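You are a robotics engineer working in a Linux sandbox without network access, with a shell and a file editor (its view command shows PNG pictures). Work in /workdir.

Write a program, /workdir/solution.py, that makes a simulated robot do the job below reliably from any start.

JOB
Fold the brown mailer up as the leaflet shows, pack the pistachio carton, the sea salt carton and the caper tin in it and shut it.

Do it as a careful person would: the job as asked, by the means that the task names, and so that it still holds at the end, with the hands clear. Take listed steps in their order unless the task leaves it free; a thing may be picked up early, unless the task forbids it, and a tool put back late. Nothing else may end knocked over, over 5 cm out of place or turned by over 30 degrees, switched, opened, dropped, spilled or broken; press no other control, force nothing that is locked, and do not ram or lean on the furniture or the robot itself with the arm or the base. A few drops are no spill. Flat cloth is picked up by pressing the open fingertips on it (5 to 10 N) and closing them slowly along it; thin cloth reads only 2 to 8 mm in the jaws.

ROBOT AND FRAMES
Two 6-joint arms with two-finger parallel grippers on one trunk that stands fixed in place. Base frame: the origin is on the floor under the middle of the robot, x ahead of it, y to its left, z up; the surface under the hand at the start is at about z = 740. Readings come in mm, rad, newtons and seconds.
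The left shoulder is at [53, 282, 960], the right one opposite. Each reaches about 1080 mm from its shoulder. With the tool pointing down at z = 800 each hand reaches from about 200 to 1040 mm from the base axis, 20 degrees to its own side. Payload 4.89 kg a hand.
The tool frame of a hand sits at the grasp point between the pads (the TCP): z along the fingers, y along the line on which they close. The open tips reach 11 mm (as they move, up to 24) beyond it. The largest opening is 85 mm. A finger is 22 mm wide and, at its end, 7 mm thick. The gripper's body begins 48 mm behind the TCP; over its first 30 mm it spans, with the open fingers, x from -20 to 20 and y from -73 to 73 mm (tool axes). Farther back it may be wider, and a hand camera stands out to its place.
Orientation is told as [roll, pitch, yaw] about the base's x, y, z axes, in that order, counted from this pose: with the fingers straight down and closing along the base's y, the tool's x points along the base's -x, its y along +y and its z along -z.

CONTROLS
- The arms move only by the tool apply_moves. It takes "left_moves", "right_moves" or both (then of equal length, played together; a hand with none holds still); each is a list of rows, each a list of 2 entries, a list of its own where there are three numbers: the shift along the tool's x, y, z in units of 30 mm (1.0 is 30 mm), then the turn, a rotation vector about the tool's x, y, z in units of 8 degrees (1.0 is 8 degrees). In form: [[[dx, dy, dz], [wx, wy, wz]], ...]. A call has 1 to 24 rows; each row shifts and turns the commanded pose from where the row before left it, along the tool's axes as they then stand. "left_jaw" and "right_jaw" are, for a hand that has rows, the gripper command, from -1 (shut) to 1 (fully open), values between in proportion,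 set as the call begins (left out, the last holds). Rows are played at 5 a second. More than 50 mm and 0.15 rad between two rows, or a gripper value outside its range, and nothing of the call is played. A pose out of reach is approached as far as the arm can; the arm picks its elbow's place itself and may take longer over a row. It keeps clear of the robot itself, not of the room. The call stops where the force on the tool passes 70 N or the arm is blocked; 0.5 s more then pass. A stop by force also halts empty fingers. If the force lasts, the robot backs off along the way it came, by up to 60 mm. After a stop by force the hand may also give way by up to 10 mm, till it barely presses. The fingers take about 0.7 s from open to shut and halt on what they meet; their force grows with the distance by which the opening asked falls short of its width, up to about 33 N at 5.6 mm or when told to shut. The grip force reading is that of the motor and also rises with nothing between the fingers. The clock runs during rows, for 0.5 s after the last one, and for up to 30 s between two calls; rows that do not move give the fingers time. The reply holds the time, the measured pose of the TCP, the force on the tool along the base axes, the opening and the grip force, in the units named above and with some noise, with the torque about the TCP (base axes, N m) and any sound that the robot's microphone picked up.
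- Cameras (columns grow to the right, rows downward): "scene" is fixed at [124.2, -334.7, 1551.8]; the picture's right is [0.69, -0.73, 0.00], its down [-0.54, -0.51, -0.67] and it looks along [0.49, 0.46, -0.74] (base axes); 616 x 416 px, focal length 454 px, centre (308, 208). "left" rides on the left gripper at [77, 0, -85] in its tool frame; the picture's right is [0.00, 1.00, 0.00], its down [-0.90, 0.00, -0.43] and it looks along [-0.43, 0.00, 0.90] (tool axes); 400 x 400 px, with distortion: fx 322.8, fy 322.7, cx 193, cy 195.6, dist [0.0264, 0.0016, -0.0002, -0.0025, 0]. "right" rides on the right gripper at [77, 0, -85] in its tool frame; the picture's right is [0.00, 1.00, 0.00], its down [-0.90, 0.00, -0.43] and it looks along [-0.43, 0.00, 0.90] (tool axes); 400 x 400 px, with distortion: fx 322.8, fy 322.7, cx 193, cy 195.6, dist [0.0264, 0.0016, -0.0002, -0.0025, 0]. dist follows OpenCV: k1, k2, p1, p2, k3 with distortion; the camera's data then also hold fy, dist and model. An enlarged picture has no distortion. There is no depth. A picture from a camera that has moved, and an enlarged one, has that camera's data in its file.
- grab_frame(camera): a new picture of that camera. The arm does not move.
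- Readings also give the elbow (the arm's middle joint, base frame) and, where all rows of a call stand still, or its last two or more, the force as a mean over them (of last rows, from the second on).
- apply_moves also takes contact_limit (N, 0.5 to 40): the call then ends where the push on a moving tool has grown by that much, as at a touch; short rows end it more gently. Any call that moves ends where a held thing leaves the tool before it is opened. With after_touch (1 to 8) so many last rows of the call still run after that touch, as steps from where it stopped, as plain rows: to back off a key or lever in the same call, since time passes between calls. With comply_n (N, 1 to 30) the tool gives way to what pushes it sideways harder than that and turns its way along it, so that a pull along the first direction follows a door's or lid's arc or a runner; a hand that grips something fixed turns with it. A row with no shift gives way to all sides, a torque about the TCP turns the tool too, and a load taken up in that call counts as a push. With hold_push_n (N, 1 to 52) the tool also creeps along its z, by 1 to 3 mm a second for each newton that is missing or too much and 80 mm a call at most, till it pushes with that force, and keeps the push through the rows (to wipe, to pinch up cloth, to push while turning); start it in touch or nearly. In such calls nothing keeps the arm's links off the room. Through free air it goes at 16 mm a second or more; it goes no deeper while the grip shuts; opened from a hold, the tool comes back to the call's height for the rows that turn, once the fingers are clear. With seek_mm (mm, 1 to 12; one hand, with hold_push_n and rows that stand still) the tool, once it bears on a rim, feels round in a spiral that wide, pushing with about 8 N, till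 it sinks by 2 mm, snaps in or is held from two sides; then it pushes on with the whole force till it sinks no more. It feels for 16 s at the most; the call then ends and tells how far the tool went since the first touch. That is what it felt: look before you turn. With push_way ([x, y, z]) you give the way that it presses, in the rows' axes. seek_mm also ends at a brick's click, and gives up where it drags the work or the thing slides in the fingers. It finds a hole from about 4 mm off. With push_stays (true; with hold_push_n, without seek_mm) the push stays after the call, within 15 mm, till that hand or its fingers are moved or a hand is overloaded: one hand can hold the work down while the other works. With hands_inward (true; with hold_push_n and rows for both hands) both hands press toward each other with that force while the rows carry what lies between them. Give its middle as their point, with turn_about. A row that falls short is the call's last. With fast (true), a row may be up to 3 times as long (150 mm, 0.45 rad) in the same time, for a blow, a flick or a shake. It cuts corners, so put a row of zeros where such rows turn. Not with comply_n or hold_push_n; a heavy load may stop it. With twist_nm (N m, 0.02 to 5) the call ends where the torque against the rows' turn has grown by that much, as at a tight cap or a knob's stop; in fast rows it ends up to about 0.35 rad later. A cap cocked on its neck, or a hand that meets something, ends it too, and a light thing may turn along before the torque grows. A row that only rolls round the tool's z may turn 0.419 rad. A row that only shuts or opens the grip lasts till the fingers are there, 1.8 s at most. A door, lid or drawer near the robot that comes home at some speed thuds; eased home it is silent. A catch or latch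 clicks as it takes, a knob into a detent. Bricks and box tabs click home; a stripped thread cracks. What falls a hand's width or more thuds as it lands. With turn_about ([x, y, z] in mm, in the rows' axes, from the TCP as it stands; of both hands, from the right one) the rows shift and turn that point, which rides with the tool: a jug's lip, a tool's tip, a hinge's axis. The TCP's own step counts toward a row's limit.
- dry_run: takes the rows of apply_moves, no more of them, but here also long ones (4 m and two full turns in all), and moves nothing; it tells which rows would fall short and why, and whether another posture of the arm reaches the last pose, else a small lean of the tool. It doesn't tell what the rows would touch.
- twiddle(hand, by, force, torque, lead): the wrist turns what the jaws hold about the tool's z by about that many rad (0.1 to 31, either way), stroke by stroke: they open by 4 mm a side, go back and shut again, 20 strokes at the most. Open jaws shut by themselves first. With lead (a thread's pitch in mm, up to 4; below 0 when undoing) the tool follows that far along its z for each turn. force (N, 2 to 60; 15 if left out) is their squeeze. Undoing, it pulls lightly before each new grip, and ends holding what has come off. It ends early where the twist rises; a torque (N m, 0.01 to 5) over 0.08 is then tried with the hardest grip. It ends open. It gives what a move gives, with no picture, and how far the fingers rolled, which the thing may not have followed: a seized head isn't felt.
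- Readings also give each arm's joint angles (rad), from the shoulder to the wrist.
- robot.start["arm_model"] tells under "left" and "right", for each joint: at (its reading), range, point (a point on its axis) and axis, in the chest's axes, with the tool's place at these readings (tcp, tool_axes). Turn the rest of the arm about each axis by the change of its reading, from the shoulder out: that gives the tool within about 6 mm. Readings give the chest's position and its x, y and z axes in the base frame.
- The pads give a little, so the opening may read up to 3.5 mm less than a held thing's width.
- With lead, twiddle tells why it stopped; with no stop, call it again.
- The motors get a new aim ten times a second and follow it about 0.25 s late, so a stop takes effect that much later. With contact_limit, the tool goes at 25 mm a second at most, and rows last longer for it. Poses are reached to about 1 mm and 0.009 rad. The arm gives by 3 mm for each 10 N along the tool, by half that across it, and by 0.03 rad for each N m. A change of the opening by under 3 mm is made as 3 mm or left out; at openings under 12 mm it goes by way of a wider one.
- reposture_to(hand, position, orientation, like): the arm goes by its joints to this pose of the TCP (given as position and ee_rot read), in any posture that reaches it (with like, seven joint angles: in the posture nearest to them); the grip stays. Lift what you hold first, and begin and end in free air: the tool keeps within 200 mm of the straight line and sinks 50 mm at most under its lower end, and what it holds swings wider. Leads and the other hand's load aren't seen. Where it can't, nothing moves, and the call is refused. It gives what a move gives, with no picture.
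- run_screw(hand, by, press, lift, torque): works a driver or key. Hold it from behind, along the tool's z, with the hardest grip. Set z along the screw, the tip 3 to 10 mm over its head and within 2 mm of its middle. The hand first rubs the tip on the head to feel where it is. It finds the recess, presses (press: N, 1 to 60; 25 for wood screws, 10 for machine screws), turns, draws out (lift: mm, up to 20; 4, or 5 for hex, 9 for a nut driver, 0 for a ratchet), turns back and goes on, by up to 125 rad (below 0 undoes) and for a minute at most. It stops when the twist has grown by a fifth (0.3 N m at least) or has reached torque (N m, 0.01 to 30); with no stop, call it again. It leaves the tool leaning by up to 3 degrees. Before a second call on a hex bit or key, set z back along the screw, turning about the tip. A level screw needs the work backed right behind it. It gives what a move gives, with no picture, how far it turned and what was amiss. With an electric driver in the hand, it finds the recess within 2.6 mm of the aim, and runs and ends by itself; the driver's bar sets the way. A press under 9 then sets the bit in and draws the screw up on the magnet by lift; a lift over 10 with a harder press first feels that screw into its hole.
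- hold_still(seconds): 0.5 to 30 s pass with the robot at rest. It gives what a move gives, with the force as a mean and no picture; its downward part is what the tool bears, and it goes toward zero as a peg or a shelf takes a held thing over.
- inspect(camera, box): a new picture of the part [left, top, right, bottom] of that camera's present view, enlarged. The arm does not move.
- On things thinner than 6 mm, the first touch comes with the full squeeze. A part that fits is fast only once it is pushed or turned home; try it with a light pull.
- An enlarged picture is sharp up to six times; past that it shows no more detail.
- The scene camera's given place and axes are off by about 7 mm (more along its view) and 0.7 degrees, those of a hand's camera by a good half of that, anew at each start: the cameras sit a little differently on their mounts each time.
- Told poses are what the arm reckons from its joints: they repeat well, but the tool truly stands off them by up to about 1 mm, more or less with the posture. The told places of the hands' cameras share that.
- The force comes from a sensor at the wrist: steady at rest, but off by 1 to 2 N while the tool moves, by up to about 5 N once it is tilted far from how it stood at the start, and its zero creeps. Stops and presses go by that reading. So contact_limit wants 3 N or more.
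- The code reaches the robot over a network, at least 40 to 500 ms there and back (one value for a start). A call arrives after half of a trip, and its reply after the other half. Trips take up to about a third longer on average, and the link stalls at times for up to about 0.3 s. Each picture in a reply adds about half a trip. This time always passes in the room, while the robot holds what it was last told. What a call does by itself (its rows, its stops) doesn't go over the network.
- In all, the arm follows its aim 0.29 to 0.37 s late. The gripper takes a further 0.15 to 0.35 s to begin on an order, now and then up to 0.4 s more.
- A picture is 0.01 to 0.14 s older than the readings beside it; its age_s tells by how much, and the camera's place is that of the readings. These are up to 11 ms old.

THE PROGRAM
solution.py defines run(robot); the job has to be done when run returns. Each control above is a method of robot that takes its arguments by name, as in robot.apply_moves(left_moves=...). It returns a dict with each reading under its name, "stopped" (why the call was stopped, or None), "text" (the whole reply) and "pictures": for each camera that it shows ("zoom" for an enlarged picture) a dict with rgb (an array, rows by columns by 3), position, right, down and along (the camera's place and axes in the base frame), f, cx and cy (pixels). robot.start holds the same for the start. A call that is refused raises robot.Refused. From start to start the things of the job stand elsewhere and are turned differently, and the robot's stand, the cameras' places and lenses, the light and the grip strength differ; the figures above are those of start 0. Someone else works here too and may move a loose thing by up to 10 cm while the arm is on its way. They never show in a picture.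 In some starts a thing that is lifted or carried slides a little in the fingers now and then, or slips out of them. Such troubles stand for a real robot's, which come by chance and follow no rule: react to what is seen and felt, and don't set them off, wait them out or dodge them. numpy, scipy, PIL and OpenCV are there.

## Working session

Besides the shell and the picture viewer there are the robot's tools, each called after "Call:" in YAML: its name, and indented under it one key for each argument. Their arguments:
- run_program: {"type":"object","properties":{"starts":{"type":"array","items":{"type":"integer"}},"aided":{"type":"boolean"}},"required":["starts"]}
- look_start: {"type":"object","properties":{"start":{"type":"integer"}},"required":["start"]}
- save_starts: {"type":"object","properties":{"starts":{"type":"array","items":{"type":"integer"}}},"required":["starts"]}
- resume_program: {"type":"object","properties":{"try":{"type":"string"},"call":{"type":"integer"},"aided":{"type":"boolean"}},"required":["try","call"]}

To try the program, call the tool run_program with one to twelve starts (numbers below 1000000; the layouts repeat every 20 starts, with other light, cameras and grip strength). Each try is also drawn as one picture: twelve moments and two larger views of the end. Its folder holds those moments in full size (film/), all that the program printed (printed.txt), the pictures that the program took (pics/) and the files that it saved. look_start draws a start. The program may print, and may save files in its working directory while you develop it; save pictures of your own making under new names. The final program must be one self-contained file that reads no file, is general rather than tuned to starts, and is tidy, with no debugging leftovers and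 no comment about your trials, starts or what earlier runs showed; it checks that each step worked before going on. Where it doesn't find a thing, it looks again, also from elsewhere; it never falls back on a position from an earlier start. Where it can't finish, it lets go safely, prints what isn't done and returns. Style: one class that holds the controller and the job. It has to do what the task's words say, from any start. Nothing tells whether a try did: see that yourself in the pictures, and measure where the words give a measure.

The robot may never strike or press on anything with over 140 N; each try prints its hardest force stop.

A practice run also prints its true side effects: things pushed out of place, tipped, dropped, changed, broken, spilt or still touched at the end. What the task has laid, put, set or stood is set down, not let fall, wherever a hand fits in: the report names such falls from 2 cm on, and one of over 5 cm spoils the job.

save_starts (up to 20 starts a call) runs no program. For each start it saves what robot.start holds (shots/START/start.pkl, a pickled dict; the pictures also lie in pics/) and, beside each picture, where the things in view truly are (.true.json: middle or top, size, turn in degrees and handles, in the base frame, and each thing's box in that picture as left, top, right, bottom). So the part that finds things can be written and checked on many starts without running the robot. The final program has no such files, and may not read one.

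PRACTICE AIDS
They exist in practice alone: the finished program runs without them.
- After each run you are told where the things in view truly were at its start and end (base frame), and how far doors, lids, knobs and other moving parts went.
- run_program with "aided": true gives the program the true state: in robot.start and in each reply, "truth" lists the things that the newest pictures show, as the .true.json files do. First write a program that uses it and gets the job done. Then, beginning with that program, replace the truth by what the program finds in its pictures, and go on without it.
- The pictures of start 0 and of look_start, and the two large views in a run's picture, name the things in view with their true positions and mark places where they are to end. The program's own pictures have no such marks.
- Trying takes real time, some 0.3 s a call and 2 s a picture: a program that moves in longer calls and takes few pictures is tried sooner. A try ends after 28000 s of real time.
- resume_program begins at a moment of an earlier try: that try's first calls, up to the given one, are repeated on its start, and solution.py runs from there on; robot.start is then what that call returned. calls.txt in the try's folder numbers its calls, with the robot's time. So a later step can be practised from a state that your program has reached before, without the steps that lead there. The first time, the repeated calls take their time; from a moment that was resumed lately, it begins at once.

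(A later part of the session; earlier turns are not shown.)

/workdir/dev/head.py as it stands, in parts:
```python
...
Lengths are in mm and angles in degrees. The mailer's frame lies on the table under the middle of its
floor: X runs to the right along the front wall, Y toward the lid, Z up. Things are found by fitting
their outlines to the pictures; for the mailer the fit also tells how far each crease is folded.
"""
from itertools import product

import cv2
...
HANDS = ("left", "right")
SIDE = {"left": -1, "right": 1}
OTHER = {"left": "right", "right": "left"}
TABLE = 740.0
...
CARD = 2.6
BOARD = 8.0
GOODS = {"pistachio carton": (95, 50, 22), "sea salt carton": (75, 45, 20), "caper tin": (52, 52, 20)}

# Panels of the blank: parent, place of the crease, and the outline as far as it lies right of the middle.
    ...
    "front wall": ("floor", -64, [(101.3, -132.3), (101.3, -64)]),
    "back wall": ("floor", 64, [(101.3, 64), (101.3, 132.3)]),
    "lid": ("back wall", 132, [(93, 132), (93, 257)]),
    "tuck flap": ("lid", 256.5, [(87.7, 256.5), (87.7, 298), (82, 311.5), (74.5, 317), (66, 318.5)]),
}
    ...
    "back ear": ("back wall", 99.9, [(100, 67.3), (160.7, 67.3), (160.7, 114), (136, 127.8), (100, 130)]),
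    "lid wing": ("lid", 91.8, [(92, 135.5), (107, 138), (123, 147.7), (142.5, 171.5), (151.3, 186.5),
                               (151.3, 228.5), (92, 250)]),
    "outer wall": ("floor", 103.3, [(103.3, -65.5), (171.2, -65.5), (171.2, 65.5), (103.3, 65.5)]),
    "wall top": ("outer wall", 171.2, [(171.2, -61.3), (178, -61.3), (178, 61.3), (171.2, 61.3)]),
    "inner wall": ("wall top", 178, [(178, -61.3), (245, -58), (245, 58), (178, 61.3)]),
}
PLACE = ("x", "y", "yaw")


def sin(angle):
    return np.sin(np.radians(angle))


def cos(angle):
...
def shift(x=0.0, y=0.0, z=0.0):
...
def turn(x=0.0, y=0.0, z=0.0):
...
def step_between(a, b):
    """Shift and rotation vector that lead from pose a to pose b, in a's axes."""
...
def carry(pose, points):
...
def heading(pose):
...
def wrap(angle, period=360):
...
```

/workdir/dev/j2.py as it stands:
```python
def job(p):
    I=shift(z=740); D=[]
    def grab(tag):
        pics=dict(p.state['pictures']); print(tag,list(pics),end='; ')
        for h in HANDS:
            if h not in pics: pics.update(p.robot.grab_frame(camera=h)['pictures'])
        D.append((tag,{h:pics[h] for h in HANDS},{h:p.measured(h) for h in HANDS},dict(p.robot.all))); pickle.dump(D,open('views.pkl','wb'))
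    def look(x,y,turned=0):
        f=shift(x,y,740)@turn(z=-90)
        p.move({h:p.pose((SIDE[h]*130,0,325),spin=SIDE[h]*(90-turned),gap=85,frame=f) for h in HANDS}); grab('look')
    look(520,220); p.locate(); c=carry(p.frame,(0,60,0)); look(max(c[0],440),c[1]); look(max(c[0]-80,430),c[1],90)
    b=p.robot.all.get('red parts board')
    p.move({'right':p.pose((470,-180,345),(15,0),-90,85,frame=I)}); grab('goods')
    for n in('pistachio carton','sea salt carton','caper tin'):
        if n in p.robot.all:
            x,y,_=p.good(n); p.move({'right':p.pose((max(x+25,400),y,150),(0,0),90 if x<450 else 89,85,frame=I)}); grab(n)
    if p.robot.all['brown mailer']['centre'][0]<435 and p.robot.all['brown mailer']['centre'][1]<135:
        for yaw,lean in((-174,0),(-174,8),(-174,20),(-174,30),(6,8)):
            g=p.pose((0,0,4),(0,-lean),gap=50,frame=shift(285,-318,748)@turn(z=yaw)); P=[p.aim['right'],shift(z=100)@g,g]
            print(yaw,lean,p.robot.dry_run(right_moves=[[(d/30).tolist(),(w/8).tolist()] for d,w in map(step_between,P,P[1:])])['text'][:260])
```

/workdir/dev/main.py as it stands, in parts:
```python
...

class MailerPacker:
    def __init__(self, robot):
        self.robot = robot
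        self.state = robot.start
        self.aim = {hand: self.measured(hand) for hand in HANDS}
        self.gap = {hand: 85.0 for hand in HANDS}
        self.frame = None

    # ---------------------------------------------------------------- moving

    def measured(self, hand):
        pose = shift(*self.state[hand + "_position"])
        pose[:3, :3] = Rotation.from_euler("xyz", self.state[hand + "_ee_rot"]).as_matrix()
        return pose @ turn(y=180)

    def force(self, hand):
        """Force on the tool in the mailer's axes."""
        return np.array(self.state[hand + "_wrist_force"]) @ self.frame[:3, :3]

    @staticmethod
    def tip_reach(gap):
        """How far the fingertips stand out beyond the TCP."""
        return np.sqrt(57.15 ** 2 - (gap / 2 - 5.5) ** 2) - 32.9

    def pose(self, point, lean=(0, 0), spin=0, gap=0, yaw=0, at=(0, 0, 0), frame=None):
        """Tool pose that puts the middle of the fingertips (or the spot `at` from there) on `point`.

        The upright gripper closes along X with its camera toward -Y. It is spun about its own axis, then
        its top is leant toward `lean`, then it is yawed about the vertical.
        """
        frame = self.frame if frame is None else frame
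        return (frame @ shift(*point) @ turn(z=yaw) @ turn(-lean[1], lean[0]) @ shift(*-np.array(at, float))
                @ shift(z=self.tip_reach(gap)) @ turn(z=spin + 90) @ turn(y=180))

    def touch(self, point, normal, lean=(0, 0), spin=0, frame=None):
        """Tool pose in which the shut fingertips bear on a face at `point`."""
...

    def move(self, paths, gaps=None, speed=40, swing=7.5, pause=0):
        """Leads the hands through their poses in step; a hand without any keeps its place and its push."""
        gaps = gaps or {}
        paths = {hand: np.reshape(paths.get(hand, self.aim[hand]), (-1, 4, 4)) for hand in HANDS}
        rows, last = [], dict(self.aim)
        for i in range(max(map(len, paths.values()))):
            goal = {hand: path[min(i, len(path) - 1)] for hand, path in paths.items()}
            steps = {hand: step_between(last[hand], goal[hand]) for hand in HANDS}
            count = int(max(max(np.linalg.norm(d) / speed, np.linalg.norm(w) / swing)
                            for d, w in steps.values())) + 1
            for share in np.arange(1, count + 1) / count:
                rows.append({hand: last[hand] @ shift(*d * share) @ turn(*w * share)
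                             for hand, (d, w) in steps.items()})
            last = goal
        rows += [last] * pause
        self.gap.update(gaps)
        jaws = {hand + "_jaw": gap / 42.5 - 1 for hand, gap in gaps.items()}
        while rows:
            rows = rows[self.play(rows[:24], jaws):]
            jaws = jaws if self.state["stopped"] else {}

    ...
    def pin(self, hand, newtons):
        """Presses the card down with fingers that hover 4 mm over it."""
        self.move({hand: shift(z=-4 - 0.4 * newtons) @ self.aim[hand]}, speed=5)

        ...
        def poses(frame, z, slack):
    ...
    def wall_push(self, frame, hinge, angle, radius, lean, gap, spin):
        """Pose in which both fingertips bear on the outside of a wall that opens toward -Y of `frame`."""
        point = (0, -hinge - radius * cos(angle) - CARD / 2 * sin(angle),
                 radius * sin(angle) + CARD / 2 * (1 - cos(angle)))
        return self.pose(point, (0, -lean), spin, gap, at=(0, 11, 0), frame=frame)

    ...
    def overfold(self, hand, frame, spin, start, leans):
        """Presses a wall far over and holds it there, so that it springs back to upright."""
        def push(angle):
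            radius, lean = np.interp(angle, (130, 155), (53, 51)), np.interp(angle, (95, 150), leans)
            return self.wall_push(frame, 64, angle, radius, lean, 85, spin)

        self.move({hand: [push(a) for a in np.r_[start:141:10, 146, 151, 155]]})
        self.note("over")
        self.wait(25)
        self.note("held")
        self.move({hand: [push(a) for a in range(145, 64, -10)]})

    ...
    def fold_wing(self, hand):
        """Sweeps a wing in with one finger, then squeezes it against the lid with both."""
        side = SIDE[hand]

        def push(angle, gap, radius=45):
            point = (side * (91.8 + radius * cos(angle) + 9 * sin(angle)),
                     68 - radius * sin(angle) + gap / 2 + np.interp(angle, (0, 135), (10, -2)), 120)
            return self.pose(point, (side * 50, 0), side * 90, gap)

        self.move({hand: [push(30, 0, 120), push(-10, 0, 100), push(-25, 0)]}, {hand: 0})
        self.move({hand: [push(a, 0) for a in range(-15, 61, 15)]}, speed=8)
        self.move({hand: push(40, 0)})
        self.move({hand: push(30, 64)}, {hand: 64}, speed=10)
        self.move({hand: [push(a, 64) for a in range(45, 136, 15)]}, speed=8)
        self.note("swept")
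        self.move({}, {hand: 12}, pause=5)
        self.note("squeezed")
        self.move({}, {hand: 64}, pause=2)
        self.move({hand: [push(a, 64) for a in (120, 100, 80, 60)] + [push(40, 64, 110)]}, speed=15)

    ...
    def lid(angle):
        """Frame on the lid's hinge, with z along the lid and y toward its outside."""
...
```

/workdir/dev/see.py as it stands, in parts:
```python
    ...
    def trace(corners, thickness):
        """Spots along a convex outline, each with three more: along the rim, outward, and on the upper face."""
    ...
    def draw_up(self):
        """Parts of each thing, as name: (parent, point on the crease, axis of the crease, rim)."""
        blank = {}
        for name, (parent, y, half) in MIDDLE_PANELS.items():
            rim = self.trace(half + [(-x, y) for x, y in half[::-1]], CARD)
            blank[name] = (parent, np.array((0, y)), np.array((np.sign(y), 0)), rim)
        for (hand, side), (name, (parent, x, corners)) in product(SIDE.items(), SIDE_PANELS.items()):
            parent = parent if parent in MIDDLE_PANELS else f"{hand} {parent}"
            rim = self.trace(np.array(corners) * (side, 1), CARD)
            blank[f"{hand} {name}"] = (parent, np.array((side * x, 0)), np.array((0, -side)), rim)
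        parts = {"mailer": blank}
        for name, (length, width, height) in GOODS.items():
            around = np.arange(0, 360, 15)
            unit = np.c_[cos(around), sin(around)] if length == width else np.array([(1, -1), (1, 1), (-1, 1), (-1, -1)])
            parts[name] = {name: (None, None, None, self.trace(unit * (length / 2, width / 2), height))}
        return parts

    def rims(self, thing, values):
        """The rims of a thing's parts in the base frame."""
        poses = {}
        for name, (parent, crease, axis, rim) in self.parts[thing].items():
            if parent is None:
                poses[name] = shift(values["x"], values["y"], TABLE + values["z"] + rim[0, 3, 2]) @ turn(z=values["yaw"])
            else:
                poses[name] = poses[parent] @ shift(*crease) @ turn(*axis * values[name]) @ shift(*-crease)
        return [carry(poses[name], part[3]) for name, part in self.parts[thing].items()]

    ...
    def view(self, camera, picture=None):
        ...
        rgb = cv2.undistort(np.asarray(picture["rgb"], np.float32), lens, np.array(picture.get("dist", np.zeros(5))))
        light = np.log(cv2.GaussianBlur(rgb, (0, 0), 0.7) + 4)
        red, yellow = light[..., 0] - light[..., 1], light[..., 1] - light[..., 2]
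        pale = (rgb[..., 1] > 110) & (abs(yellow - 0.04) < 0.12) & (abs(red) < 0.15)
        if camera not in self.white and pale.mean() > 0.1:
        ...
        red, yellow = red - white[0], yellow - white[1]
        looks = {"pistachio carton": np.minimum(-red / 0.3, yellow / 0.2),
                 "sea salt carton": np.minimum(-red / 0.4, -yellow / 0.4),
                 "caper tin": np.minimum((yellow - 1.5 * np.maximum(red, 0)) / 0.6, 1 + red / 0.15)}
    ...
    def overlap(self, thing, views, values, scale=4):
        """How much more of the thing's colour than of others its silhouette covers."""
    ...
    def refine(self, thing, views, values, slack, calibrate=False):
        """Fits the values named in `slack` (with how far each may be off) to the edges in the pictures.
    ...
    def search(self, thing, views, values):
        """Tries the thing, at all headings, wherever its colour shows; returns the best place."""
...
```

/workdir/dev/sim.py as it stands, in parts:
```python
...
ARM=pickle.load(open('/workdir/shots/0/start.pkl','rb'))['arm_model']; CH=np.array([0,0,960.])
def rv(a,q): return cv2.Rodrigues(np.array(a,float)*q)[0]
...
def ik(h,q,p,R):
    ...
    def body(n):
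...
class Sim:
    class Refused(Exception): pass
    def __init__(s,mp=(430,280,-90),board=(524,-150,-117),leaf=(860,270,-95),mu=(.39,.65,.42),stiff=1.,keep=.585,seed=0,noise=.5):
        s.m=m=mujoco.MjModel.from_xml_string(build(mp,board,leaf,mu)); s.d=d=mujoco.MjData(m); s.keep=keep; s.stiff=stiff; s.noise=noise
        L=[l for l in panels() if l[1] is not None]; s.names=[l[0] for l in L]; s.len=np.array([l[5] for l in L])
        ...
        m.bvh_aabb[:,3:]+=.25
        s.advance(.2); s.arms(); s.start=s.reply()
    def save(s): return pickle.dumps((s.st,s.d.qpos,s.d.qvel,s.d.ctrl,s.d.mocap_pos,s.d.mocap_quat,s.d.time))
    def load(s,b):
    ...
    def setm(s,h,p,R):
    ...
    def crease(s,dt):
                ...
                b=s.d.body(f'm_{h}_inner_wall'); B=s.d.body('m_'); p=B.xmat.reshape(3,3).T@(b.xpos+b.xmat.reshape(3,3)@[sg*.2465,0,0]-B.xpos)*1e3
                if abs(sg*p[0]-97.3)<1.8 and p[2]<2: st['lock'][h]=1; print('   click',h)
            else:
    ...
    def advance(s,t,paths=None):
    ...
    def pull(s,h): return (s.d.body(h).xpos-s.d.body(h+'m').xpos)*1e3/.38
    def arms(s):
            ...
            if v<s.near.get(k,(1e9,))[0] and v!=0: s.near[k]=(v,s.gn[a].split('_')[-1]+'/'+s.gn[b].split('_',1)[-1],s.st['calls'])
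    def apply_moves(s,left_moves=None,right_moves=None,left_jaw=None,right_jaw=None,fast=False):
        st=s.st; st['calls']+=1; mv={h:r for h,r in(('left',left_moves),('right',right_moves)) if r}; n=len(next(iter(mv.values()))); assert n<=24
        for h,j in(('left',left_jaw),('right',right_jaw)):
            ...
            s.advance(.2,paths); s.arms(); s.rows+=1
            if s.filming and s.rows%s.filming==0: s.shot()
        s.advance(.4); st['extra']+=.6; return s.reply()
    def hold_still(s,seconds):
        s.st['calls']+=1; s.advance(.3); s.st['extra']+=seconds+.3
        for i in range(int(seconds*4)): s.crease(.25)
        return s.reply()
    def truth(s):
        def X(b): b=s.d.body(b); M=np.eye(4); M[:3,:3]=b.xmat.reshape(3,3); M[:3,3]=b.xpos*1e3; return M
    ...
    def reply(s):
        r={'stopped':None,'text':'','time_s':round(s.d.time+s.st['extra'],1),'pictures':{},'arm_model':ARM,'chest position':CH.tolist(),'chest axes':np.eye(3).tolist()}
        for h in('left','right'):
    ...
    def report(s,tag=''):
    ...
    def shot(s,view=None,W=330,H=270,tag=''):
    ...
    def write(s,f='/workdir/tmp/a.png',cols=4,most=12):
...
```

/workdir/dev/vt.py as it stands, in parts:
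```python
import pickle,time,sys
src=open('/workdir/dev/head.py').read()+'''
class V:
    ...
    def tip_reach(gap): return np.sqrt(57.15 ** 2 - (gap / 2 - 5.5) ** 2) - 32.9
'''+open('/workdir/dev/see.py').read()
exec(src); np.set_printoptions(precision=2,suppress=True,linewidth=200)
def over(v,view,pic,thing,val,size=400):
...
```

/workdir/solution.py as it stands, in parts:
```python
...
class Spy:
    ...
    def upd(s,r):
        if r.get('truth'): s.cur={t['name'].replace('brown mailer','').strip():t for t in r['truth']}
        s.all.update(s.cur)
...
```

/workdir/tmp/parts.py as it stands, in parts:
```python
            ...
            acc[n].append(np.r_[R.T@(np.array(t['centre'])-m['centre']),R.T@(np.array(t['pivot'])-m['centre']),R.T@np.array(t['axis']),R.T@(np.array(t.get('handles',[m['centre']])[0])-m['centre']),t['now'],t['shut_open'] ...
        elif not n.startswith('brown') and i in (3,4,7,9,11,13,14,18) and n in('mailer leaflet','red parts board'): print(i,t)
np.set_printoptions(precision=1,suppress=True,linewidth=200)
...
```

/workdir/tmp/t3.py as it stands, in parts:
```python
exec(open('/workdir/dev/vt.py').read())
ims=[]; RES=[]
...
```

```bash
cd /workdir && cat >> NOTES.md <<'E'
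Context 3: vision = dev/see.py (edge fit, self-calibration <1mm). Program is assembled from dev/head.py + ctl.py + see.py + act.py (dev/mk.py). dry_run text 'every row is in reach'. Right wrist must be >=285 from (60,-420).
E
python3 - <<'E'
import re
h=open('dev/head.py').read()
h=h.replace('from itertools import product\n','from contextlib import suppress\nfrom itertools import product\n')
h=h.replace('160.7','160.2').replace('[(93, 132), (93, 257)]','[(93.5, 132), (93.5, 257)]').replace('(66, 318.5)','(66, 318.8)')
h=h.replace('''[(92, 135.5), (107, 138), (123, 147.7), (142.5, 171.5), (151.3, 186.5),
                               (151.3, 228.5), (92, 250)]''','''[(92, 135.5), (107, 139), (122, 148.5), (141.5, 172), (151, 188.5),
                               (151, 229), (92, 250.5)]''')
h=h.replace('[(103.3, -65.5), (171.2, -65.5), (171.2, 65.5), (103.3, 65.5)]','[(103.3, -65.2), (172.3, -65.2), (172.3, 65.2), (103.3, 65.2)]')
h=h.replace('''GOODS = {"pistachio carton": (95, 50, 22), "sea salt carton": (75, 45, 20), "caper tin": (52, 52, 20)}
''','''
# Goods: size (the jaws close over the first figure), where each is set down in the mailer, and by how
# much the gripper may lean to the front there, clear of both the lid and the front wall.
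GOODS = {
    "pistachio carton": ((50, 95, 22), (-27, 2), (8, 20, 28)),
    "sea salt carton": ((75, 45, 20), (21, 31), (17, 28)),
    "caper tin": ((52, 52, 20), (21, -24), (5, 14)),
}
''')
h=h.replace('''PLACE = ("x", "y", "yaw")
''','''PLACE = ("x", "y", "yaw")

# Where the arms have room to work on the long walls, on the sides, and on the goods and the lid.
WALL_STATION, SIDE_STATION, LID_STATION = (440, 320, -35), (560, 320, -95), (520, 200, -90)
''')
open('dev/head.py','w').write(h)
s=open('dev/see.py').read()
a=s.index('        for name, (length, width, height) in GOODS'); b=s.index('        return parts')
s=s[:a]+'''        for name, ((x, y, z), _, _) in GOODS.items():
            if x == y:  # Only the tin's label keeps its colour; the metal mirrors what is around it.
                around = np.arange(0, 360, 15)
                level, rim = z, self.trace(np.c_[cos(around), sin(around)] * (x / 2 - 2), 0)
            else:
                level, rim = z / 2, self.trace(np.array([(x, -y), (x, y), (-x, y), (-x, -y)]) / 2, z)
            parts[name] = {name: (None, level, None, rim)}
'''+s[b:]
s=s.replace('''            blank[name] = (parent, np.array((0, y)), np.array((np.sign(y), 0)), rim)''','''            blank[name] = (parent, np.array((0, y)) if parent else CARD / 2, np.array((np.sign(y), 0)), rim)''')
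s=s.replace('(parent, point on the crease, axis of the crease, rim)','(parent, point on the crease or height of a root, axis of the crease, rim)')
s=s.replace('''shift(values["x"], values["y"], TABLE + values["z"] + rim[0, 3, 2]) @ turn(z=values["yaw"])''','self.place(values) @ shift(z=crease)')
s=s.replace('np.minimum(-red / 0.3, yellow / 0.2)','np.minimum(-red / 0.22, yellow / 0.25)').replace('np.minimum(-red / 0.4, -yellow / 0.4)','np.minimum(-yellow / 0.36, 1 - red / 0.2)')
open('dev/see.py','w').write(s)
m=open('dev/main_v1.py').read()
c=m[m.index('    def measured'):m.index('    def move(')]
open('dev/ctl.py','w').write('''class MailerPacker:
    def __init__(self, robot):
        self.robot = robot
        self.state = robot.start
        self.aim = {hand: self.measured(hand) for hand in HANDS}
        self.pinching = set()
        self.load = None
        self.parts = self.draw_up()
        self.white = {}
        self.mounts = {camera: np.zeros(6) for camera in (*HANDS, "scene")}
        self.mailer = dict.fromkeys([*self.parts["mailer"], *PLACE, "z"], 0.0)
        self.goods = {}
        self.retries = 0
        self.wary = True

    # ---------------------------------------------------------------- moving

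    @staticmethod
    def place(values):
        return shift(values["x"], values["y"], TABLE + values["z"]) @ turn(z=values["yaw"])

    @property
    def frame(self):
        return self.place(self.mailer)

'''+c+'''    def move(self, paths, gaps=None, speed=40, swing=7.5, pause=0, limit=None):
        """Leads the hands through their poses in step; a hand without any keeps its place and its push.

        `speed` and `swing` are the most that a row shifts and turns. With `limit`, the move ends at a touch
        of so many newtons, and then returns True.
        """
        paths = {hand: np.reshape(paths.get(hand, self.aim[hand]), (-1, 4, 4)) for hand in HANDS}
        rows, last = [], dict(self.aim)
        for i in range(max(map(len, paths.values()))):
            goal = {hand: path[min(i, len(path) - 1)] for hand, path in paths.items()}
            steps = {hand: step_between(last[hand], goal[hand]) for hand in HANDS}
            count = int(max(max(np.linalg.norm(d) / speed, np.linalg.norm(w) / swing)
                            for d, w in steps.values())) + 1
            for share in np.arange(1, count + 1) / count:
                rows.append({hand: last[hand] @ shift(*d * share) @ turn(*w * share)
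                             for hand, (d, w) in steps.items()})
            last = goal
        rows += [last] * pause
        jaws = {hand + "_jaw": gap / 42.5 - 1 for hand, gap in (gaps or {}).items()}
        while rows:
            batch, rows = rows[:24], rows[24:]
            why = self.play(batch, **jaws, **({"contact_limit": limit} if limit else {}))
            if why is None:
                jaws = {}
            elif "left the tool" in why and not self.load:  # A flap has slid off the fingers, as it is meant to.
                done = int(why.split("row")[1].split()[0]) if "row" in why else len(batch)
                self.move(batch[done - 1])
                rows = batch[done:] + rows
            elif limit and "left the tool" not in why and self.state["stopped"]:
                return True
            else:
                raise RuntimeError(why)
        return False

    def steps(self, hand, poses):
        """Rows for the controls that lead a hand through poses."""
        return [[(d / 30).tolist(), (w / 8).tolist()] for d, w in map(step_between, [self.aim[hand], *poses], poses)]

    def play(self, rows, **options):
        """Plays rows of poses; returns why they were cut short, if they were."""
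        moves = {hand + "_moves": self.steps(hand, [row[hand] for row in rows]) for hand in HANDS}
        self.state = self.robot.apply_moves(**moves, **options)
        why = self.state["stopped"] or ("a pose is out of reach" if "out of reach" in self.state["text"] else None)
        self.aim = {hand: self.measured(hand) for hand in HANDS} if why else dict(rows[-1])
        return why

    def reaches(self, hand, poses):
        return "fall short" not in self.robot.dry_run(**{hand + "_moves": self.steps(hand, poses)})["text"]

    def wait(self, seconds):
        self.state = self.robot.hold_still(seconds=seconds)

    @staticmethod
    def raised(pose, height):
        return shift(z=max(0, TABLE + height - pose[2, 3])) @ pose

    def travel(self, goals, gaps=None, height=0):
        """Goes across at the hand's present height, or at `height` if that is more, and down to the goals."""
        paths = {}
        for hand, goal in goals.items():
            level = max(height, self.aim[hand][2, 3] - TABLE)
            paths[hand] = [self.raised(self.aim[hand], level), self.raised(goal, level), goal]
        self.move(paths, gaps)

    def pinch(self, hand, gap=0):
        self.pinching.add(hand)
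        self.move({}, {hand: gap}, pause=3)

    def pinch_card(self, hand):
        self.pinch(hand)
        if self.state[hand + "_finger_gap"] > 12:
            raise RuntimeError("the fingers met more than card")

    def let_go(self, hand, gap):
        self.pinching.discard(hand)
        self.move({}, {hand: min(gap, 85)}, pause=2)

    def withdraw(self):
        """Sets down or lets go of what is held, backs the fingers out and lifts them above the lid."""
        if self.load:
            with suppress(RuntimeError):
                self.move({self.load: shift(z=TABLE + 15 - self.aim[self.load][2, 3]) @ self.aim[self.load]}, speed=3, limit=4)
            self.load = None
        for hand in sorted(self.pinching):
            with suppress(RuntimeError):
                self.let_go(hand, self.state[hand + "_finger_gap"] + 22)
        low = [hand for hand in HANDS if self.aim[hand][2, 3] < TABLE + 290]
        if low:
            with suppress(RuntimeError):
                self.move({hand: self.aim[hand] @ shift(z=-45) for hand in low}, speed=20)
        with suppress(RuntimeError):
            self.move({hand: self.raised(self.aim[hand], 305) for hand in HANDS})

''')
E
cat > dev/act.py <<'E'
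    def lookout(self, x, y, spin=90, height=325):
        """Pictures from both hands, held high on either side of a spot."""
        frame = shift(np.clip(x, 450, 590), np.clip(y, -100, 370), TABLE) @ turn(z=-90)
        goals = {hand: self.pose((side * 140, 0, height), spin=side * spin, gap=85, frame=frame) for hand, side in SIDE.items()}
        with suppress(RuntimeError):
            self.move(goals, dict.fromkeys(HANDS, 85), pause=1)
        return [self.view(hand) for hand in HANDS]

    def find_blank(self):
        """Finds the flat blank, and from several views of it how the hands' cameras truly sit."""
        self.mailer = self.search("mailer", [self.view(*item) for item in self.robot.start["pictures"].items()], self.mailer)
        for spot in (carry(self.frame, (0, 40, 0))[:2], (500, 250), (500, -50)):
            views = self.lookout(*spot)
            self.mailer = self.search("mailer", views, self.mailer)
            x, y, _ = carry(self.frame, (0, 30, 0))
            views += self.lookout(x, y, 90, 170) + self.lookout(x - 40, y, 0, 260)
            self.mailer, share = self.refine("mailer", views, self.mailer, {"x": 20, "y": 20, "yaw": 10}, calibrate=True)
            if share > 0.8:
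                return
        raise RuntimeError("the flat mailer was not found")

    def survey(self, worked=()):
        """Measures from above where the mailer lies and how it is folded; `worked` creases may be far off."""
        slack = {name: 3 + 0.06 * abs(self.mailer[name]) for name in self.parts["mailer"] if name != "floor"}
        slack.update(x=15, y=15, yaw=8)

        def fit(values):
            for name in worked:
                trials = [{**values, name: angle} for angle in (values[name], *range(-30, 121, 6))]
                values = max(trials, key=lambda trial: self.overlap("mailer", views, trial, 2)
                             - abs(trial[name] - self.mailer[name]))
            return self.refine("mailer", views, values, slack)

        for ahead, aside in ((10, 0), (-50, -70), (60, 70)):
            views = self.lookout(self.mailer["x"] + ahead, self.mailer["y"] + aside)
            values, share = fit(self.mailer)
            if share < 0.8:
                values, share = max((values, share), fit(self.search("mailer", views, self.mailer)), key=lambda pair: pair[1])
            if share > 0.6:
                self.mailer = values
                return views
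        raise RuntimeError("the mailer was lost from sight")

    def glance(self):
        """Makes sure, from where the hands are, that the mailer has not been moved."""
        views = [self.view(hand) for hand in HANDS]
        values, share = self.refine("mailer", views, self.mailer, {"x": 5, "y": 5, "yaw": 3})
        if self.wary and (share < 0.5 or self.distance(values, self.mailer) > 4):
            raise RuntimeError("the mailer is no longer where it was")

    @staticmethod
    def distance(a, b):
        """How far apart two places are, a degree counting as 2 mm."""
        return np.linalg.norm((a["x"] - b["x"], a["y"] - b["y"], 2 * wrap(a["yaw"] - b["yaw"])))

    def approach(self, goals, gaps, height=95):
        """Comes down to poses at the mailer, with a last look from `height`."""
        self.travel({hand: self.raised(goal, height) for hand, goal in goals.items()}, gaps)
        self.glance()
        self.move(goals, speed=25)

    # ---------------------------------------------------------------- shifting the mailer

    def slide_blank(self, station):
        """Leads the flat blank toward a station, between two fingers that stand in opposite notches.

        It is turned about its middle on a free part of the table, as far as the arms can follow at one go.
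        """
        middle, swing = shift(y=60), wrap(station["yaw"] - self.mailer["yaw"])
        first, last = (self.frame @ middle)[:2, 3], (self.place(station) @ middle)[:2, 3]
        hub = (432, 380) if abs(swing) > 15 else last
        marks = [(*first, 0), (*hub, 0), (*hub, swing / 2), (*hub, swing), (*last, swing)]
        way = [shift(x, y, TABLE) @ turn(z=self.mailer["yaw"] + angle) @ shift(y=-60)
               for a, b in zip(marks, marks[1:]) for x, y, angle in np.linspace(a, b, int(np.max(abs(np.subtract(a, b)) / (20, 20, 5))) + 2)]

        def room(corners, frame):
            left, right = (carry(frame, (*corner, 0))[:2] for corner in corners)
            bearing = np.degrees(np.arctan2(*(left - right)[::-1]))
            return min(3 * (68 - abs(wrap(bearing - 102))), left[0] - 225, right[0] - 225,
                       np.hypot(*left - (60, 420)) - 320, np.hypot(*right - (60, -420)) - 320, 900 - np.hypot(*right - (60, -420)))

        def merit(corners):
            rooms = np.minimum.accumulate([room(corners, frame) for frame in way])
            count = np.sum(rooms >= min(rooms[0], 0))
            return count * (rooms[0] > -25), rooms[count - 1]

        pairs = [((side * 160.2, -65.2), (-side * x, y)) for side in (-1, 1) for x, y in ((160.2, 65.2), (87.7, 252))]
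        corners = max(pairs + [pair[::-1] for pair in pairs], key=merit)
        way = way[:merit(corners)[0]]
        if not way:
            raise RuntimeError("the blank lies out of reach")
        spin = -90 * round((heading(way[len(way) // 2]) + 90) / 90)
        half = np.array((7, 11) if spin % 180 == 0 else (11, 7))

        def fingers(frames, z, play):
            return {hand: np.squeeze([self.pose((*(corner + (half + play) * np.sign(corner)), z), spin=spin, frame=frame)
                                      for frame in frames]) for hand, corner in zip(HANDS, corners)}

        self.move(fingers(way[:1], 150, 6), dict.fromkeys(HANDS, 0))
        self.approach(fingers(way[:1], 8, 6), {})
        self.move(fingers(way[:1], -2.5, 6), speed=5)
        self.move(fingers(way, -2.5, 2.5), speed=25)
        self.mailer.update(zip(PLACE, (*way[-1][:2, 3], heading(way[-1]))))
        self.move(fingers(way[-1:], 0, 8))

    def slide_box(self, station):
        """Takes the mailer by its front wall and slides it to a station."""
        def grip(frame, z):
            return self.pose((35, -64, z), spin=90, frame=frame)

        self.approach({"right": grip(self.frame, 38), "left": self.aside("left")}, {"right": 45}, 125)
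        self.pinch_card("right")
        d, w = step_between(self.frame, self.place(station))
        self.move({"right": [grip(self.frame @ shift(*d * share) @ turn(*w * share), 38) for share in np.linspace(0.1, 1, 10)]})
        self.mailer.update(station)
        self.let_go("right", 45)

    def aside(self, hand):
        """A pose from which an idle hand watches the mailer."""
        frame = shift(max(self.mailer["x"], 480), self.mailer["y"], TABLE) @ turn(z=-90)
        return self.pose((SIDE[hand] * 240, -10, 300), (SIDE[hand] * 15, 0), SIDE[hand] * 90, 85, frame=frame)

    # ---------------------------------------------------------------- folding the box

    def hover(self, x, y, lean=(0, 0), spin=0):
        return self.touch((x, y, CARD + 4), (0, 0, 1), lean, spin)

    def pin(self, hand, newtons):
        """Presses the card down with fingers that hover 4 mm over it."""
        self.move({hand: shift(z=-4 - 0.4 * newtons) @ self.aim[hand]}, speed=5)

    def pry_start(self, frame, reach, gap, spin):
        return self.pose((0, -reach - 20, 8), (0, 0), spin, gap, frame=frame)

    def pry(self, hand, frame, hinge, length, angle, gap, spin, push, lean=38):
        """Gets both fingers under a flap that opens toward -Y of `frame` and stands at `angle`.

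        If it lies flat, one finger lifts its edge by friction, and the other, still on the table, takes it over.
        """
        half, edge, lift = gap / 2 + 3, -hinge - length * cos(angle), 10
        push += (0, 1.2, -0.8, 2.4)[self.retries % 4]

        def finger(which, y, z, roll, yaw):
            return self.pose((which * half, y, z), (roll, 0), spin, gap, yaw, (which * half, 11, 0), frame)

        def under(height, depth, tilt, roll, yaw, more):
            point = (-half, -hinge - np.sqrt(length ** 2 - height ** 2) + more, height)
            return self.pose(point, (roll, -tilt), spin, gap, yaw, (-half, 11, depth), frame)

        if length * sin(angle) < 16:
            roll, inset = -np.degrees((lift - 1) / (2 * half)), edge + push + lift ** 2 / (2 * length)
            self.move({hand: finger(1, edge - 7, 3, 1.5, 4)}, pause=2)
            unloaded = self.force(hand)[2]
            self.move({hand: finger(1, edge - 7, -2, 1.5, 4)}, speed=3, pause=2)
            top = np.clip(0.4 * (self.force(hand)[2] - unloaded) - 2, -2, 2)
            self.move({hand: finger(1, edge + push, top - 1.2, 1.5, 4)}, speed=4, pause=1)
            self.move({hand: [finger(1, inset, top + lift, roll, 4), finger(1, inset, top + lift, roll, 0),
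                              finger(-1, inset, top + 1, roll, -4)]}, speed=3, swing=2)
            self.move({hand: [under(14, 9, 12, roll * 0.6, -4, push), under(23, 10, 28, 0, -3, push * 0.7)]}, speed=6, swing=4)
        else:
            self.move({hand: [under(20, 20, lean, 0, 0, -35), under(20, 20, lean, 0, 0, -10)]}, speed=10)
        self.move({hand: under(32, 15, lean, 0, 0, 0)}, speed=6, swing=4)

    def wall_push(self, frame, hinge, angle, radius, lean, gap, spin):
        """Pose in which both fingertips bear on the outside of a wall that opens toward -Y of `frame`."""
        point = (0, -hinge - radius * cos(angle) - CARD / 2 * sin(angle),
                 radius * sin(angle) + CARD / 2 * (1 - cos(angle)))
        return self.pose(point, (0, -lean), spin, gap, at=(0, 11, 0), frame=frame)

    def overfold(self, hand, frame, spin, start, leans):
        """Presses a wall far over and holds it there, so that it springs back to upright."""
        def push(angle):
            radius, lean = np.interp(angle, (130, 155), (53, 51)), np.interp(angle, (95, 150), leans)
            return self.wall_push(frame, 64, angle, radius, lean, 85, spin)

        self.move({hand: [push(a) for a in np.r_[start:141:10, 146, 151, 155]]})
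        self.wait(25)
        self.move({hand: [push(a) for a in range(145, 64, -10)]})

    def fold_front_wall(self):
        frame = self.frame
        self.approach({"right": self.pry_start(frame, 132.3, 85, 0), "left": self.hover(20, 35, (0, 25))},
                      {"right": 85, "left": 0})
        self.pin("left", 45)
        self.pry("right", frame, 64, 68.3, self.mailer["front wall"], 85, 0, 4.0)
        self.overfold("right", frame, 0, 40, (38, 25))

    def fold_back_wall(self):
        """Lifts wall and lid together by the far edge, then goes down behind them to fold the wall's crease."""
        frame = self.frame @ turn(z=180)
        self.approach({"left": self.pry_start(frame, 318.5, 85, 180), "right": self.hover(160, 0, (36, 0))},
                      {"left": 85, "right": 0})
        self.pin("right", 35)
        self.pry("left", frame, 64, 254.5, self.mailer["back wall"], 85, 180, 2.0, 35)
        way = [self.pose((0, -64 - 254 * cos(a), 254 * sin(a)), (0, -35), 180, 85, at=(0, 11, 18), frame=frame)
               for a in range(10, 56, 3)]
        way += [self.wall_push(frame, 64, a, 232, np.interp(a, (70, 100), (35, 55)), 85, 180) for a in range(60, 105, 4)]
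        self.move({"left": way})
        self.move({"left": [self.wall_push(frame, 64, 95, radius, 55, 85, 180) for radius in (232, 53)]}, speed=20)
        self.overfold("left", frame, 180, 100, (55, 18))
        self.move({"left": [self.wall_push(frame, 64, 70, 80, 55, 85, 180), self.wall_push(frame, 64, 74, 290, 35, 85, 180)]})

    def fold_ears(self, hand):
        """Sweeps both ears of a side far in, so that they spring back to square."""
        side, other = SIDE[hand], OTHER[hand]

        def push(end, angle):
            z = np.interp(angle, (10, 80, 160), (13, 20, 15))
            point = np.array([side * (99.9 + 47 * cos(angle)), end * (64.6 - 47 * sin(angle)), z])
            normal = np.array([side * sin(angle), end * cos(angle), 0])
            marks = (0, 45, 90, 160)
            outward, behind = ((48, 46, 35, 15), (8, -3, -15, -22)) if end > 0 else ((20, 28, 36, 16), (15, 9, 2, -12))
            lean = (side * np.interp(angle, marks, outward), end * np.interp(angle, marks, behind))
            return self.touch(point + normal * CARD / 2, normal, lean)

        self.approach({other: self.pose((-side * 195, 0, CARD + 4), spin=-side * 90, gap=85),
                       hand: self.pose((side * 220, -20, 110), (side * 35, 0))}, {other: 85, hand: 0})
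        self.pin(other, 40)
        for end in (1, -1):
            beside = [self.pose((side * 190, end * y, 35), (side * (46 if end > 0 else 20), 0)) for y in (30, 120)]
            self.move({hand: beside + [push(end, a) for a in range(-45, 166, 15)]})
            self.move({hand: [push(end, a) for a in range(150, 59, -15)] + [self.pose((side * 170, 0, 60), (side * 35, 0))]})

    def raise_side(self, hand):
        side, other = SIDE[hand], OTHER[hand]
        frame = self.frame @ turn(z=side * 90)
        self.approach({hand: self.pry_start(frame, 248, 62, 0), other: self.hover(0, -12, (-side * 15, 0), -side * 90)},
                      {hand: 62, other: 0}, 115)
        self.pin(other, 40)
        self.pry(hand, frame, 103.3, 144.7, self.mailer[hand + " outer wall"], 62, 0, 2.5)
        way = [self.pose((0, -103.3 - 144.7 * cos(a), 144.7 * sin(a)), (0, -38), 0, 62, at=(0, 11, 20), frame=frame)
               for a in range(20, 51, 6)]
        way += [self.wall_push(frame, 103.3, a, np.interp(a, (56, 86), (120, 58)), 38, 62, 0) for a in range(56, 93, 6)]
        self.move({hand: way})
        self.move({hand: way[:-9:-1] + [self.pose((0, -260, 60), (0, -38), 0, 62, frame=frame)]})

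    def roll_side(self, hand):
        """One finger rolls the inner wall over the ears while the other backs the outer wall; then the tabs go home."""
        side, other = SIDE[hand], OTHER[hand]

        def finger(which, x, z, lean, gap=50):
            return self.pose((side * x, 0, z), (side * lean, 0), gap=gap, at=(side * which * gap / 2, 0, 0))

        self.approach({hand: finger(-1, 255, 65, 50), other: self.hover(-side * 10, -6, (-side * 32, 0), -side * 90)},
                      {hand: 50, other: 0}, 115)
        self.pin(other, 30)
        self.move({hand: [finger(-1, 103.3 + 120 * cos(a) + 5 * sin(a), 120 * sin(a), 50) for a in range(36, 91, 9)]})
        marks = ((122, 82, 50), (107, 76, 50), (106, 70, 35), (106, 62, 15), (106, 50, 3), (106, 30, 0))
        if self.move({hand: [finger(1, *mark) for mark in marks]}, speed=5, limit=30):
            raise RuntimeError("the inner wall jams")
        self.pinching.add(hand)
        for gap, z in ((34, 26), (22, 22), (12, 20)):
            self.move({hand: finger(1, 104.6, z, 0, gap)}, {hand: gap}, pause=1)
        self.move({hand: finger(1, 104.6, 20, 0, 9)}, {hand: 0}, pause=3)
        self.let_go(hand, 30)
        self.move({hand: self.pose((side * 99, -5, 90), gap=30)})
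        self.move({hand: self.pose((side * 99, -5, 84))}, {hand: 0}, pause=2)
        for z in (62, 58):
            self.move({hand: self.pose((side * 99, -5, z))}, speed=3, pause=2)
            if "click" in self.state["text"]:
                break
        self.move({hand: [self.pose((side * 99, -5, 80)), self.pose((side * 110, -25, 90))]}, speed=10)

    # ---------------------------------------------------------------- packing

    def spot_good(self, name, views, z=None):
        """Seeks a good in pictures, first where it was last seen; tells whether it was found."""
        slack = {"x": 15, "y": 15, "yaw": 15, **({"z": 5} if z is None else {})}
        last = {**self.goods.get(name, dict.fromkeys(PLACE, 0.0)), "z": BOARD / 2 if z is None else z}
        values, share = self.refine(name, views, last, slack)
        if share < 0.75:
            values, share = self.refine(name, views, self.search(name, views, last), slack)
        if share > 0.6:
            self.goods[name] = values
        return share > 0.6

    def find_good(self, name):
        """Looks for a good from one place after another; returns the picture that showed it."""
        spots = [(500, -190), (640, -250), (440, -290), (470, 0), (620, -50)]
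        if name in self.goods:
            spots.insert(0, (np.clip(self.goods[name]["x"] - 30, 450, 640), np.clip(self.goods[name]["y"], -290, 50)))
        for x, y in spots:
            self.move({"left": self.aside("left"),
                       "right": self.pose((0, 0, 310), (0, 12), gap=85, frame=shift(x, y, TABLE) @ turn(z=-90))},
                      {"right": 85}, pause=1)
            view = self.view("right")
            if self.spot_good(name, [view]):
                return view
        raise RuntimeError(f"the {name} was not found")

    def in_box(self, name):
        """Where a good lies in the mailer's frame."""
        return np.linalg.solve(self.frame, self.place(self.goods[name]))

    def plan_grip(self, name):
        """The hand, heading and lean with which a good can be reached."""
        (across, along, _), _, leans = GOODS[name]
        good = self.goods[name]
        yaws = range(0, 360, 30) if across == along else (good["yaw"], good["yaw"] + 180)
        for hand, lean, yaw in product(HANDS[::-1], leans, sorted(yaws, key=lambda yaw: abs(wrap(yaw + 90)))):
            grip = self.grip(name, self.place({**good, "yaw": yaw}), lean)
            if hand == "left":
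                self.move({"right": self.pose((0, 0, 320), frame=shift(640, -480, TABLE) @ turn(z=-90))})
            if self.reaches(hand, [self.raised(grip, 320), shift(z=100) @ grip, shift(-4, 4 * -SIDE[hand]) @ grip]):
                return hand, yaw, lean
        raise RuntimeError(f"the {name} is out of reach")

    def grip(self, name, place, lean):
        return self.pose((0, 0, 3.5 + 11 * sin(lean)), (0, -lean), gap=GOODS[name][0][0], frame=place)

    def pick(self, name):
        """Grips a good and lifts it; returns the good's pose in the tool's frame."""
        across, along, _ = GOODS[name][0]
        self.find_good(name)
        for _ in range(4):
            before, (hand, yaw, lean) = self.goods[name], self.plan_grip(name)
            self.travel({hand: shift(z=60) @ self.grip(name, self.place({**before, "yaw": yaw}), lean)}, {hand: 85})
            if not self.spot_good(name, [self.view(hand)]):
                raise RuntimeError(f"the {name} is no longer where it was")
            good = self.goods[name]
            good["yaw"] = yaw + (0 if across == along else wrap(good["yaw"] - yaw, 180))
            if self.distance(good, {**before, "yaw": yaw}) < 15:
                break
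        good["z"] = BOARD if good["z"] > BOARD / 2 else 0.0
        grip = self.grip(name, self.place(good), lean)
        self.move({hand: shift(z=25) @ grip}, {hand: min(across + 24, 85)}, speed=15)
        if self.move({hand: grip}, speed=3, limit=5):
            if self.aim[hand][2, 3] > grip[2, 3] + 7:
                raise RuntimeError(f"the fingers met something at the {name}")
            self.move({hand: shift(z=2) @ self.aim[hand]})
        self.pinch(hand, across - 4)
        self.load = hand
        held = np.linalg.solve(self.aim[hand], self.place(good))
        self.move({hand: shift(z=32) @ self.aim[hand]}, speed=12)
        return held

    def pack(self, name):
        (across, _, _), spot, _ = GOODS[name]
        held = self.pick(name)
        hand = self.load

        def holding(x, y, z):
            return self.frame @ shift(spot[0] + x, spot[1] + y, CARD + z) @ np.linalg.inv(held)

        beside = [holding(240, -70, 38), holding(240, -70, 90)]
        self.move({hand: beside + [holding(0, -45, 90), holding(0, 0, 80)]}, speed=30)
        self.glance()
        hanging = self.measured(hand) @ held
        self.goods[name] = dict(zip(PLACE, (*hanging[:2, 3], heading(hanging))), z=hanging[2, 3] - TABLE)
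        values, share = self.refine(name, [self.view(hand)], self.goods[name], {"x": 5, "y": 5})
        if share > 0.5:
            held = np.linalg.solve(self.measured(hand), self.place(values))
        if not self.move({hand: [holding(0, 0, 75), holding(0, 0, 26)]}, speed=5, limit=5):
            self.move({hand: holding(0, 0, -2)}, speed=2, limit=4)
        if (self.aim[hand] @ held)[2, 3] > TABLE + 35:
            raise RuntimeError(f"the {name} does not go in")
        self.load = None
        self.let_go(hand, across + 6)
        self.move({hand: shift(z=30) @ self.aim[hand]}, speed=12)
        self.move({hand: [holding(0, 0, 70), holding(0, -50, 100)]}, speed=20)

    def shove(self, name):
        """Pushes a good on to the left wall, where the open gripper cannot set it; the left hand backs the wall."""
        def brace(x, z):
            return self.pose((x, 0, z), (-50, 0), -90, 85, at=(11, 0, 0))

        lying, half = self.in_box(name), np.array(GOODS[name][0][:2]) / 2
        start, y = lying[0, 3] + abs(lying[0, :2]) @ half + 18, np.clip(lying[1, 3], -15, 15)
        push = [self.pose((x, y, z), (0, -10)) for x, z in ((start, 30), (start, 12), (-27, 12), (-10, 12), (-10, 75))]
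        self.approach({"left": brace(-180, 100), "right": self.pose((10, -45, 100), (0, -10))}, {"left": 85, "right": 0})
        self.move({"left": [brace(-125, 58), brace(-107, 58)], "right": [shift(z=45) @ push[0], push[0]]}, speed=15)
        self.move({"right": push[1:3]}, speed=4, limit=8)
        self.move({"right": push[3:] + [self.pose((10, -45, 100), (0, -10))], "left": [brace(-125, 58), brace(-180, 100)]}, speed=15)

    # ---------------------------------------------------------------- shutting

    def fold_wing(self, hand):
        """Sweeps a wing in with one finger, then squeezes it against the lid with both."""
        side, other = SIDE[hand], OTHER[hand]

        def hold(z):
            return self.pose((-side * 0.36 * (z - 45), -65.5, z), (-side * 20, 0), -side * 90)

        def push(angle, gap, radius=45):
            point = (side * (91.8 + radius * cos(angle) + 9 * sin(angle)),
                     68 - radius * sin(angle) + gap / 2 + np.interp(angle, (0, 135), (10, -2)), 120)
            return self.pose(point, (side * 50, 0), side * 90, gap)

        self.approach({other: hold(95), hand: push(30, 0, 120)}, {other: 36, hand: 0})
        self.move({other: hold(45)}, speed=20)
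        self.pinch_card(other)
        self.move({hand: [push(-10, 0, 100), push(-25, 0)]})
        self.move({hand: [push(a, 0) for a in range(-15, 61, 15)]}, speed=8)
        self.move({hand: push(40, 0)})
        self.move({hand: push(30, 64)}, {hand: 64}, speed=10)
        self.move({hand: [push(a, 64) for a in range(45, 136, 15)]}, speed=8)
        self.move({}, {hand: 12}, pause=5 + 15 * min(self.retries, 1))
        self.let_go(hand, 64)
        self.move({hand: [push(a, 64) for a in (120, 100, 80, 60)] + [push(40, 64, 110)]}, speed=15)
        self.let_go(other, 36)

    @staticmethod
    def tuck(angle, fold):
        """Frame on the tuck flap's crease, z along the flap and y toward its outside, with the lid at `angle`."""
        return shift(0, 66.4, 69.3) @ turn(x=angle) @ shift(z=124.5) @ turn(x=fold)

    def backing(self):
        """The way of the left fingers to the outside of the back wall."""
        return [self.touch(point, (0, 1, 0), (-55, 14)) for point in ((-220, 95, 110), (-25, 95, 45), (-25, 68, 45))]

    def back_up(self, right, gap):
        """Sets the left fingers behind the back wall, and the right hand at a pose."""
        way = self.backing()
        self.approach({"left": way[0], "right": right}, {"left": 0, "right": gap})
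        self.move({"left": way[1]})
        self.move({"left": way[2]}, speed=8)

    def fold_tuck(self):
        def grip(fold, out=0):
            frame = self.frame @ self.tuck(-2, fold)
            return self.pose((-25, 0, 38), (25, 0), 90, frame=frame) @ shift(z=-out)

        start = np.clip(self.mailer["tuck flap"], 0, 30)
        self.back_up(grip(start, 70), 60)
        self.move({"right": grip(start)})
        self.pinch_card("right")
        self.move({"right": [grip(a) for a in np.linspace(start, 80 + 5 * min(self.retries, 2), 17)]})
        self.move({"right": [grip(a) for a in range(75, 34, -5)]})
        self.let_go("right", 62)
        self.move({"right": grip(35, 60), "left": self.backing()[::-1]})

    def shut(self):
        """Leads the tuck flap, between open fingers, in behind the front wall, and presses the lid down."""
        def straddle(angle, fold, radius, lean):
            point = carry(self.tuck(angle, fold), (-25, CARD / 2, radius))
            corner = np.interp(angle + fold - lean, (70, 110), (7, 0))
            return self.pose(point, (12, -lean), 90, 62, at=(11, -31 - corner, 0))

        self.back_up(straddle(-2, 15, 75, 0), 62)
        unloaded = self.force("right")
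        marks = [(0, 25, 50, 0), (4, 55, 50, 0), (9, 85, 50, 0), (20, 94, 50, 0), (30, 102, 50, 0), (45, 110, 48, 5),
                 (58, 112, 42, 11), (69, 108, 32, 7)]
        for a, b in zip(marks, marks[1:]):
            touched = self.move({"right": [straddle(*mark) for mark in np.linspace(a, b, 5)]}, speed=5, limit=14)
            if touched or np.linalg.norm(self.force("right") - unloaded) > 18:
                raise RuntimeError("the lid jams")
        for y, z, lean in ((-56, 78, 2), (-60, 78, -5), (-61, 77, -8), (-61, 76, -10), (-61, 75, -13)):
            press = self.pose((-25, y, z), (12, -lean), 90, 62, at=(11, -31, 0))
            if self.move({"right": press}, speed=3, swing=1.5, pause=1, limit=30):
                break
        self.move({"right": self.raised(self.aim["right"], 160)}, speed=15)
        self.move({"left": self.backing()[::-1]})

    # ---------------------------------------------------------------- the job

    def attempt(self, action, *arguments, creases=None):
        """Does an action, clears the hands and looks at the result; `creases` tells the angles it should leave."""
        creases, finished = creases or {}, True
        try:
            action(*arguments)
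            self.mailer.update(creases)
        except (RuntimeError, self.robot.Refused) as why:
            print(f"Broke off {action.__name__.replace('_', ' ')}: {why}")
            finished = False
        self.withdraw()
        believed = self.mailer
        views = self.survey(creases)
        self.wary = finished or self.distance(believed, self.mailer) > 3
        return views

    def bring(self, station):
        """Sees to it that the mailer lies at a station."""
        station = dict(zip(PLACE, station), z=0.0)
        for _ in range(8):
            if self.distance(self.mailer, station) < 20:
                return
            self.attempt(self.slide_box if self.mailer["front wall"] > 70 else self.slide_blank, station)
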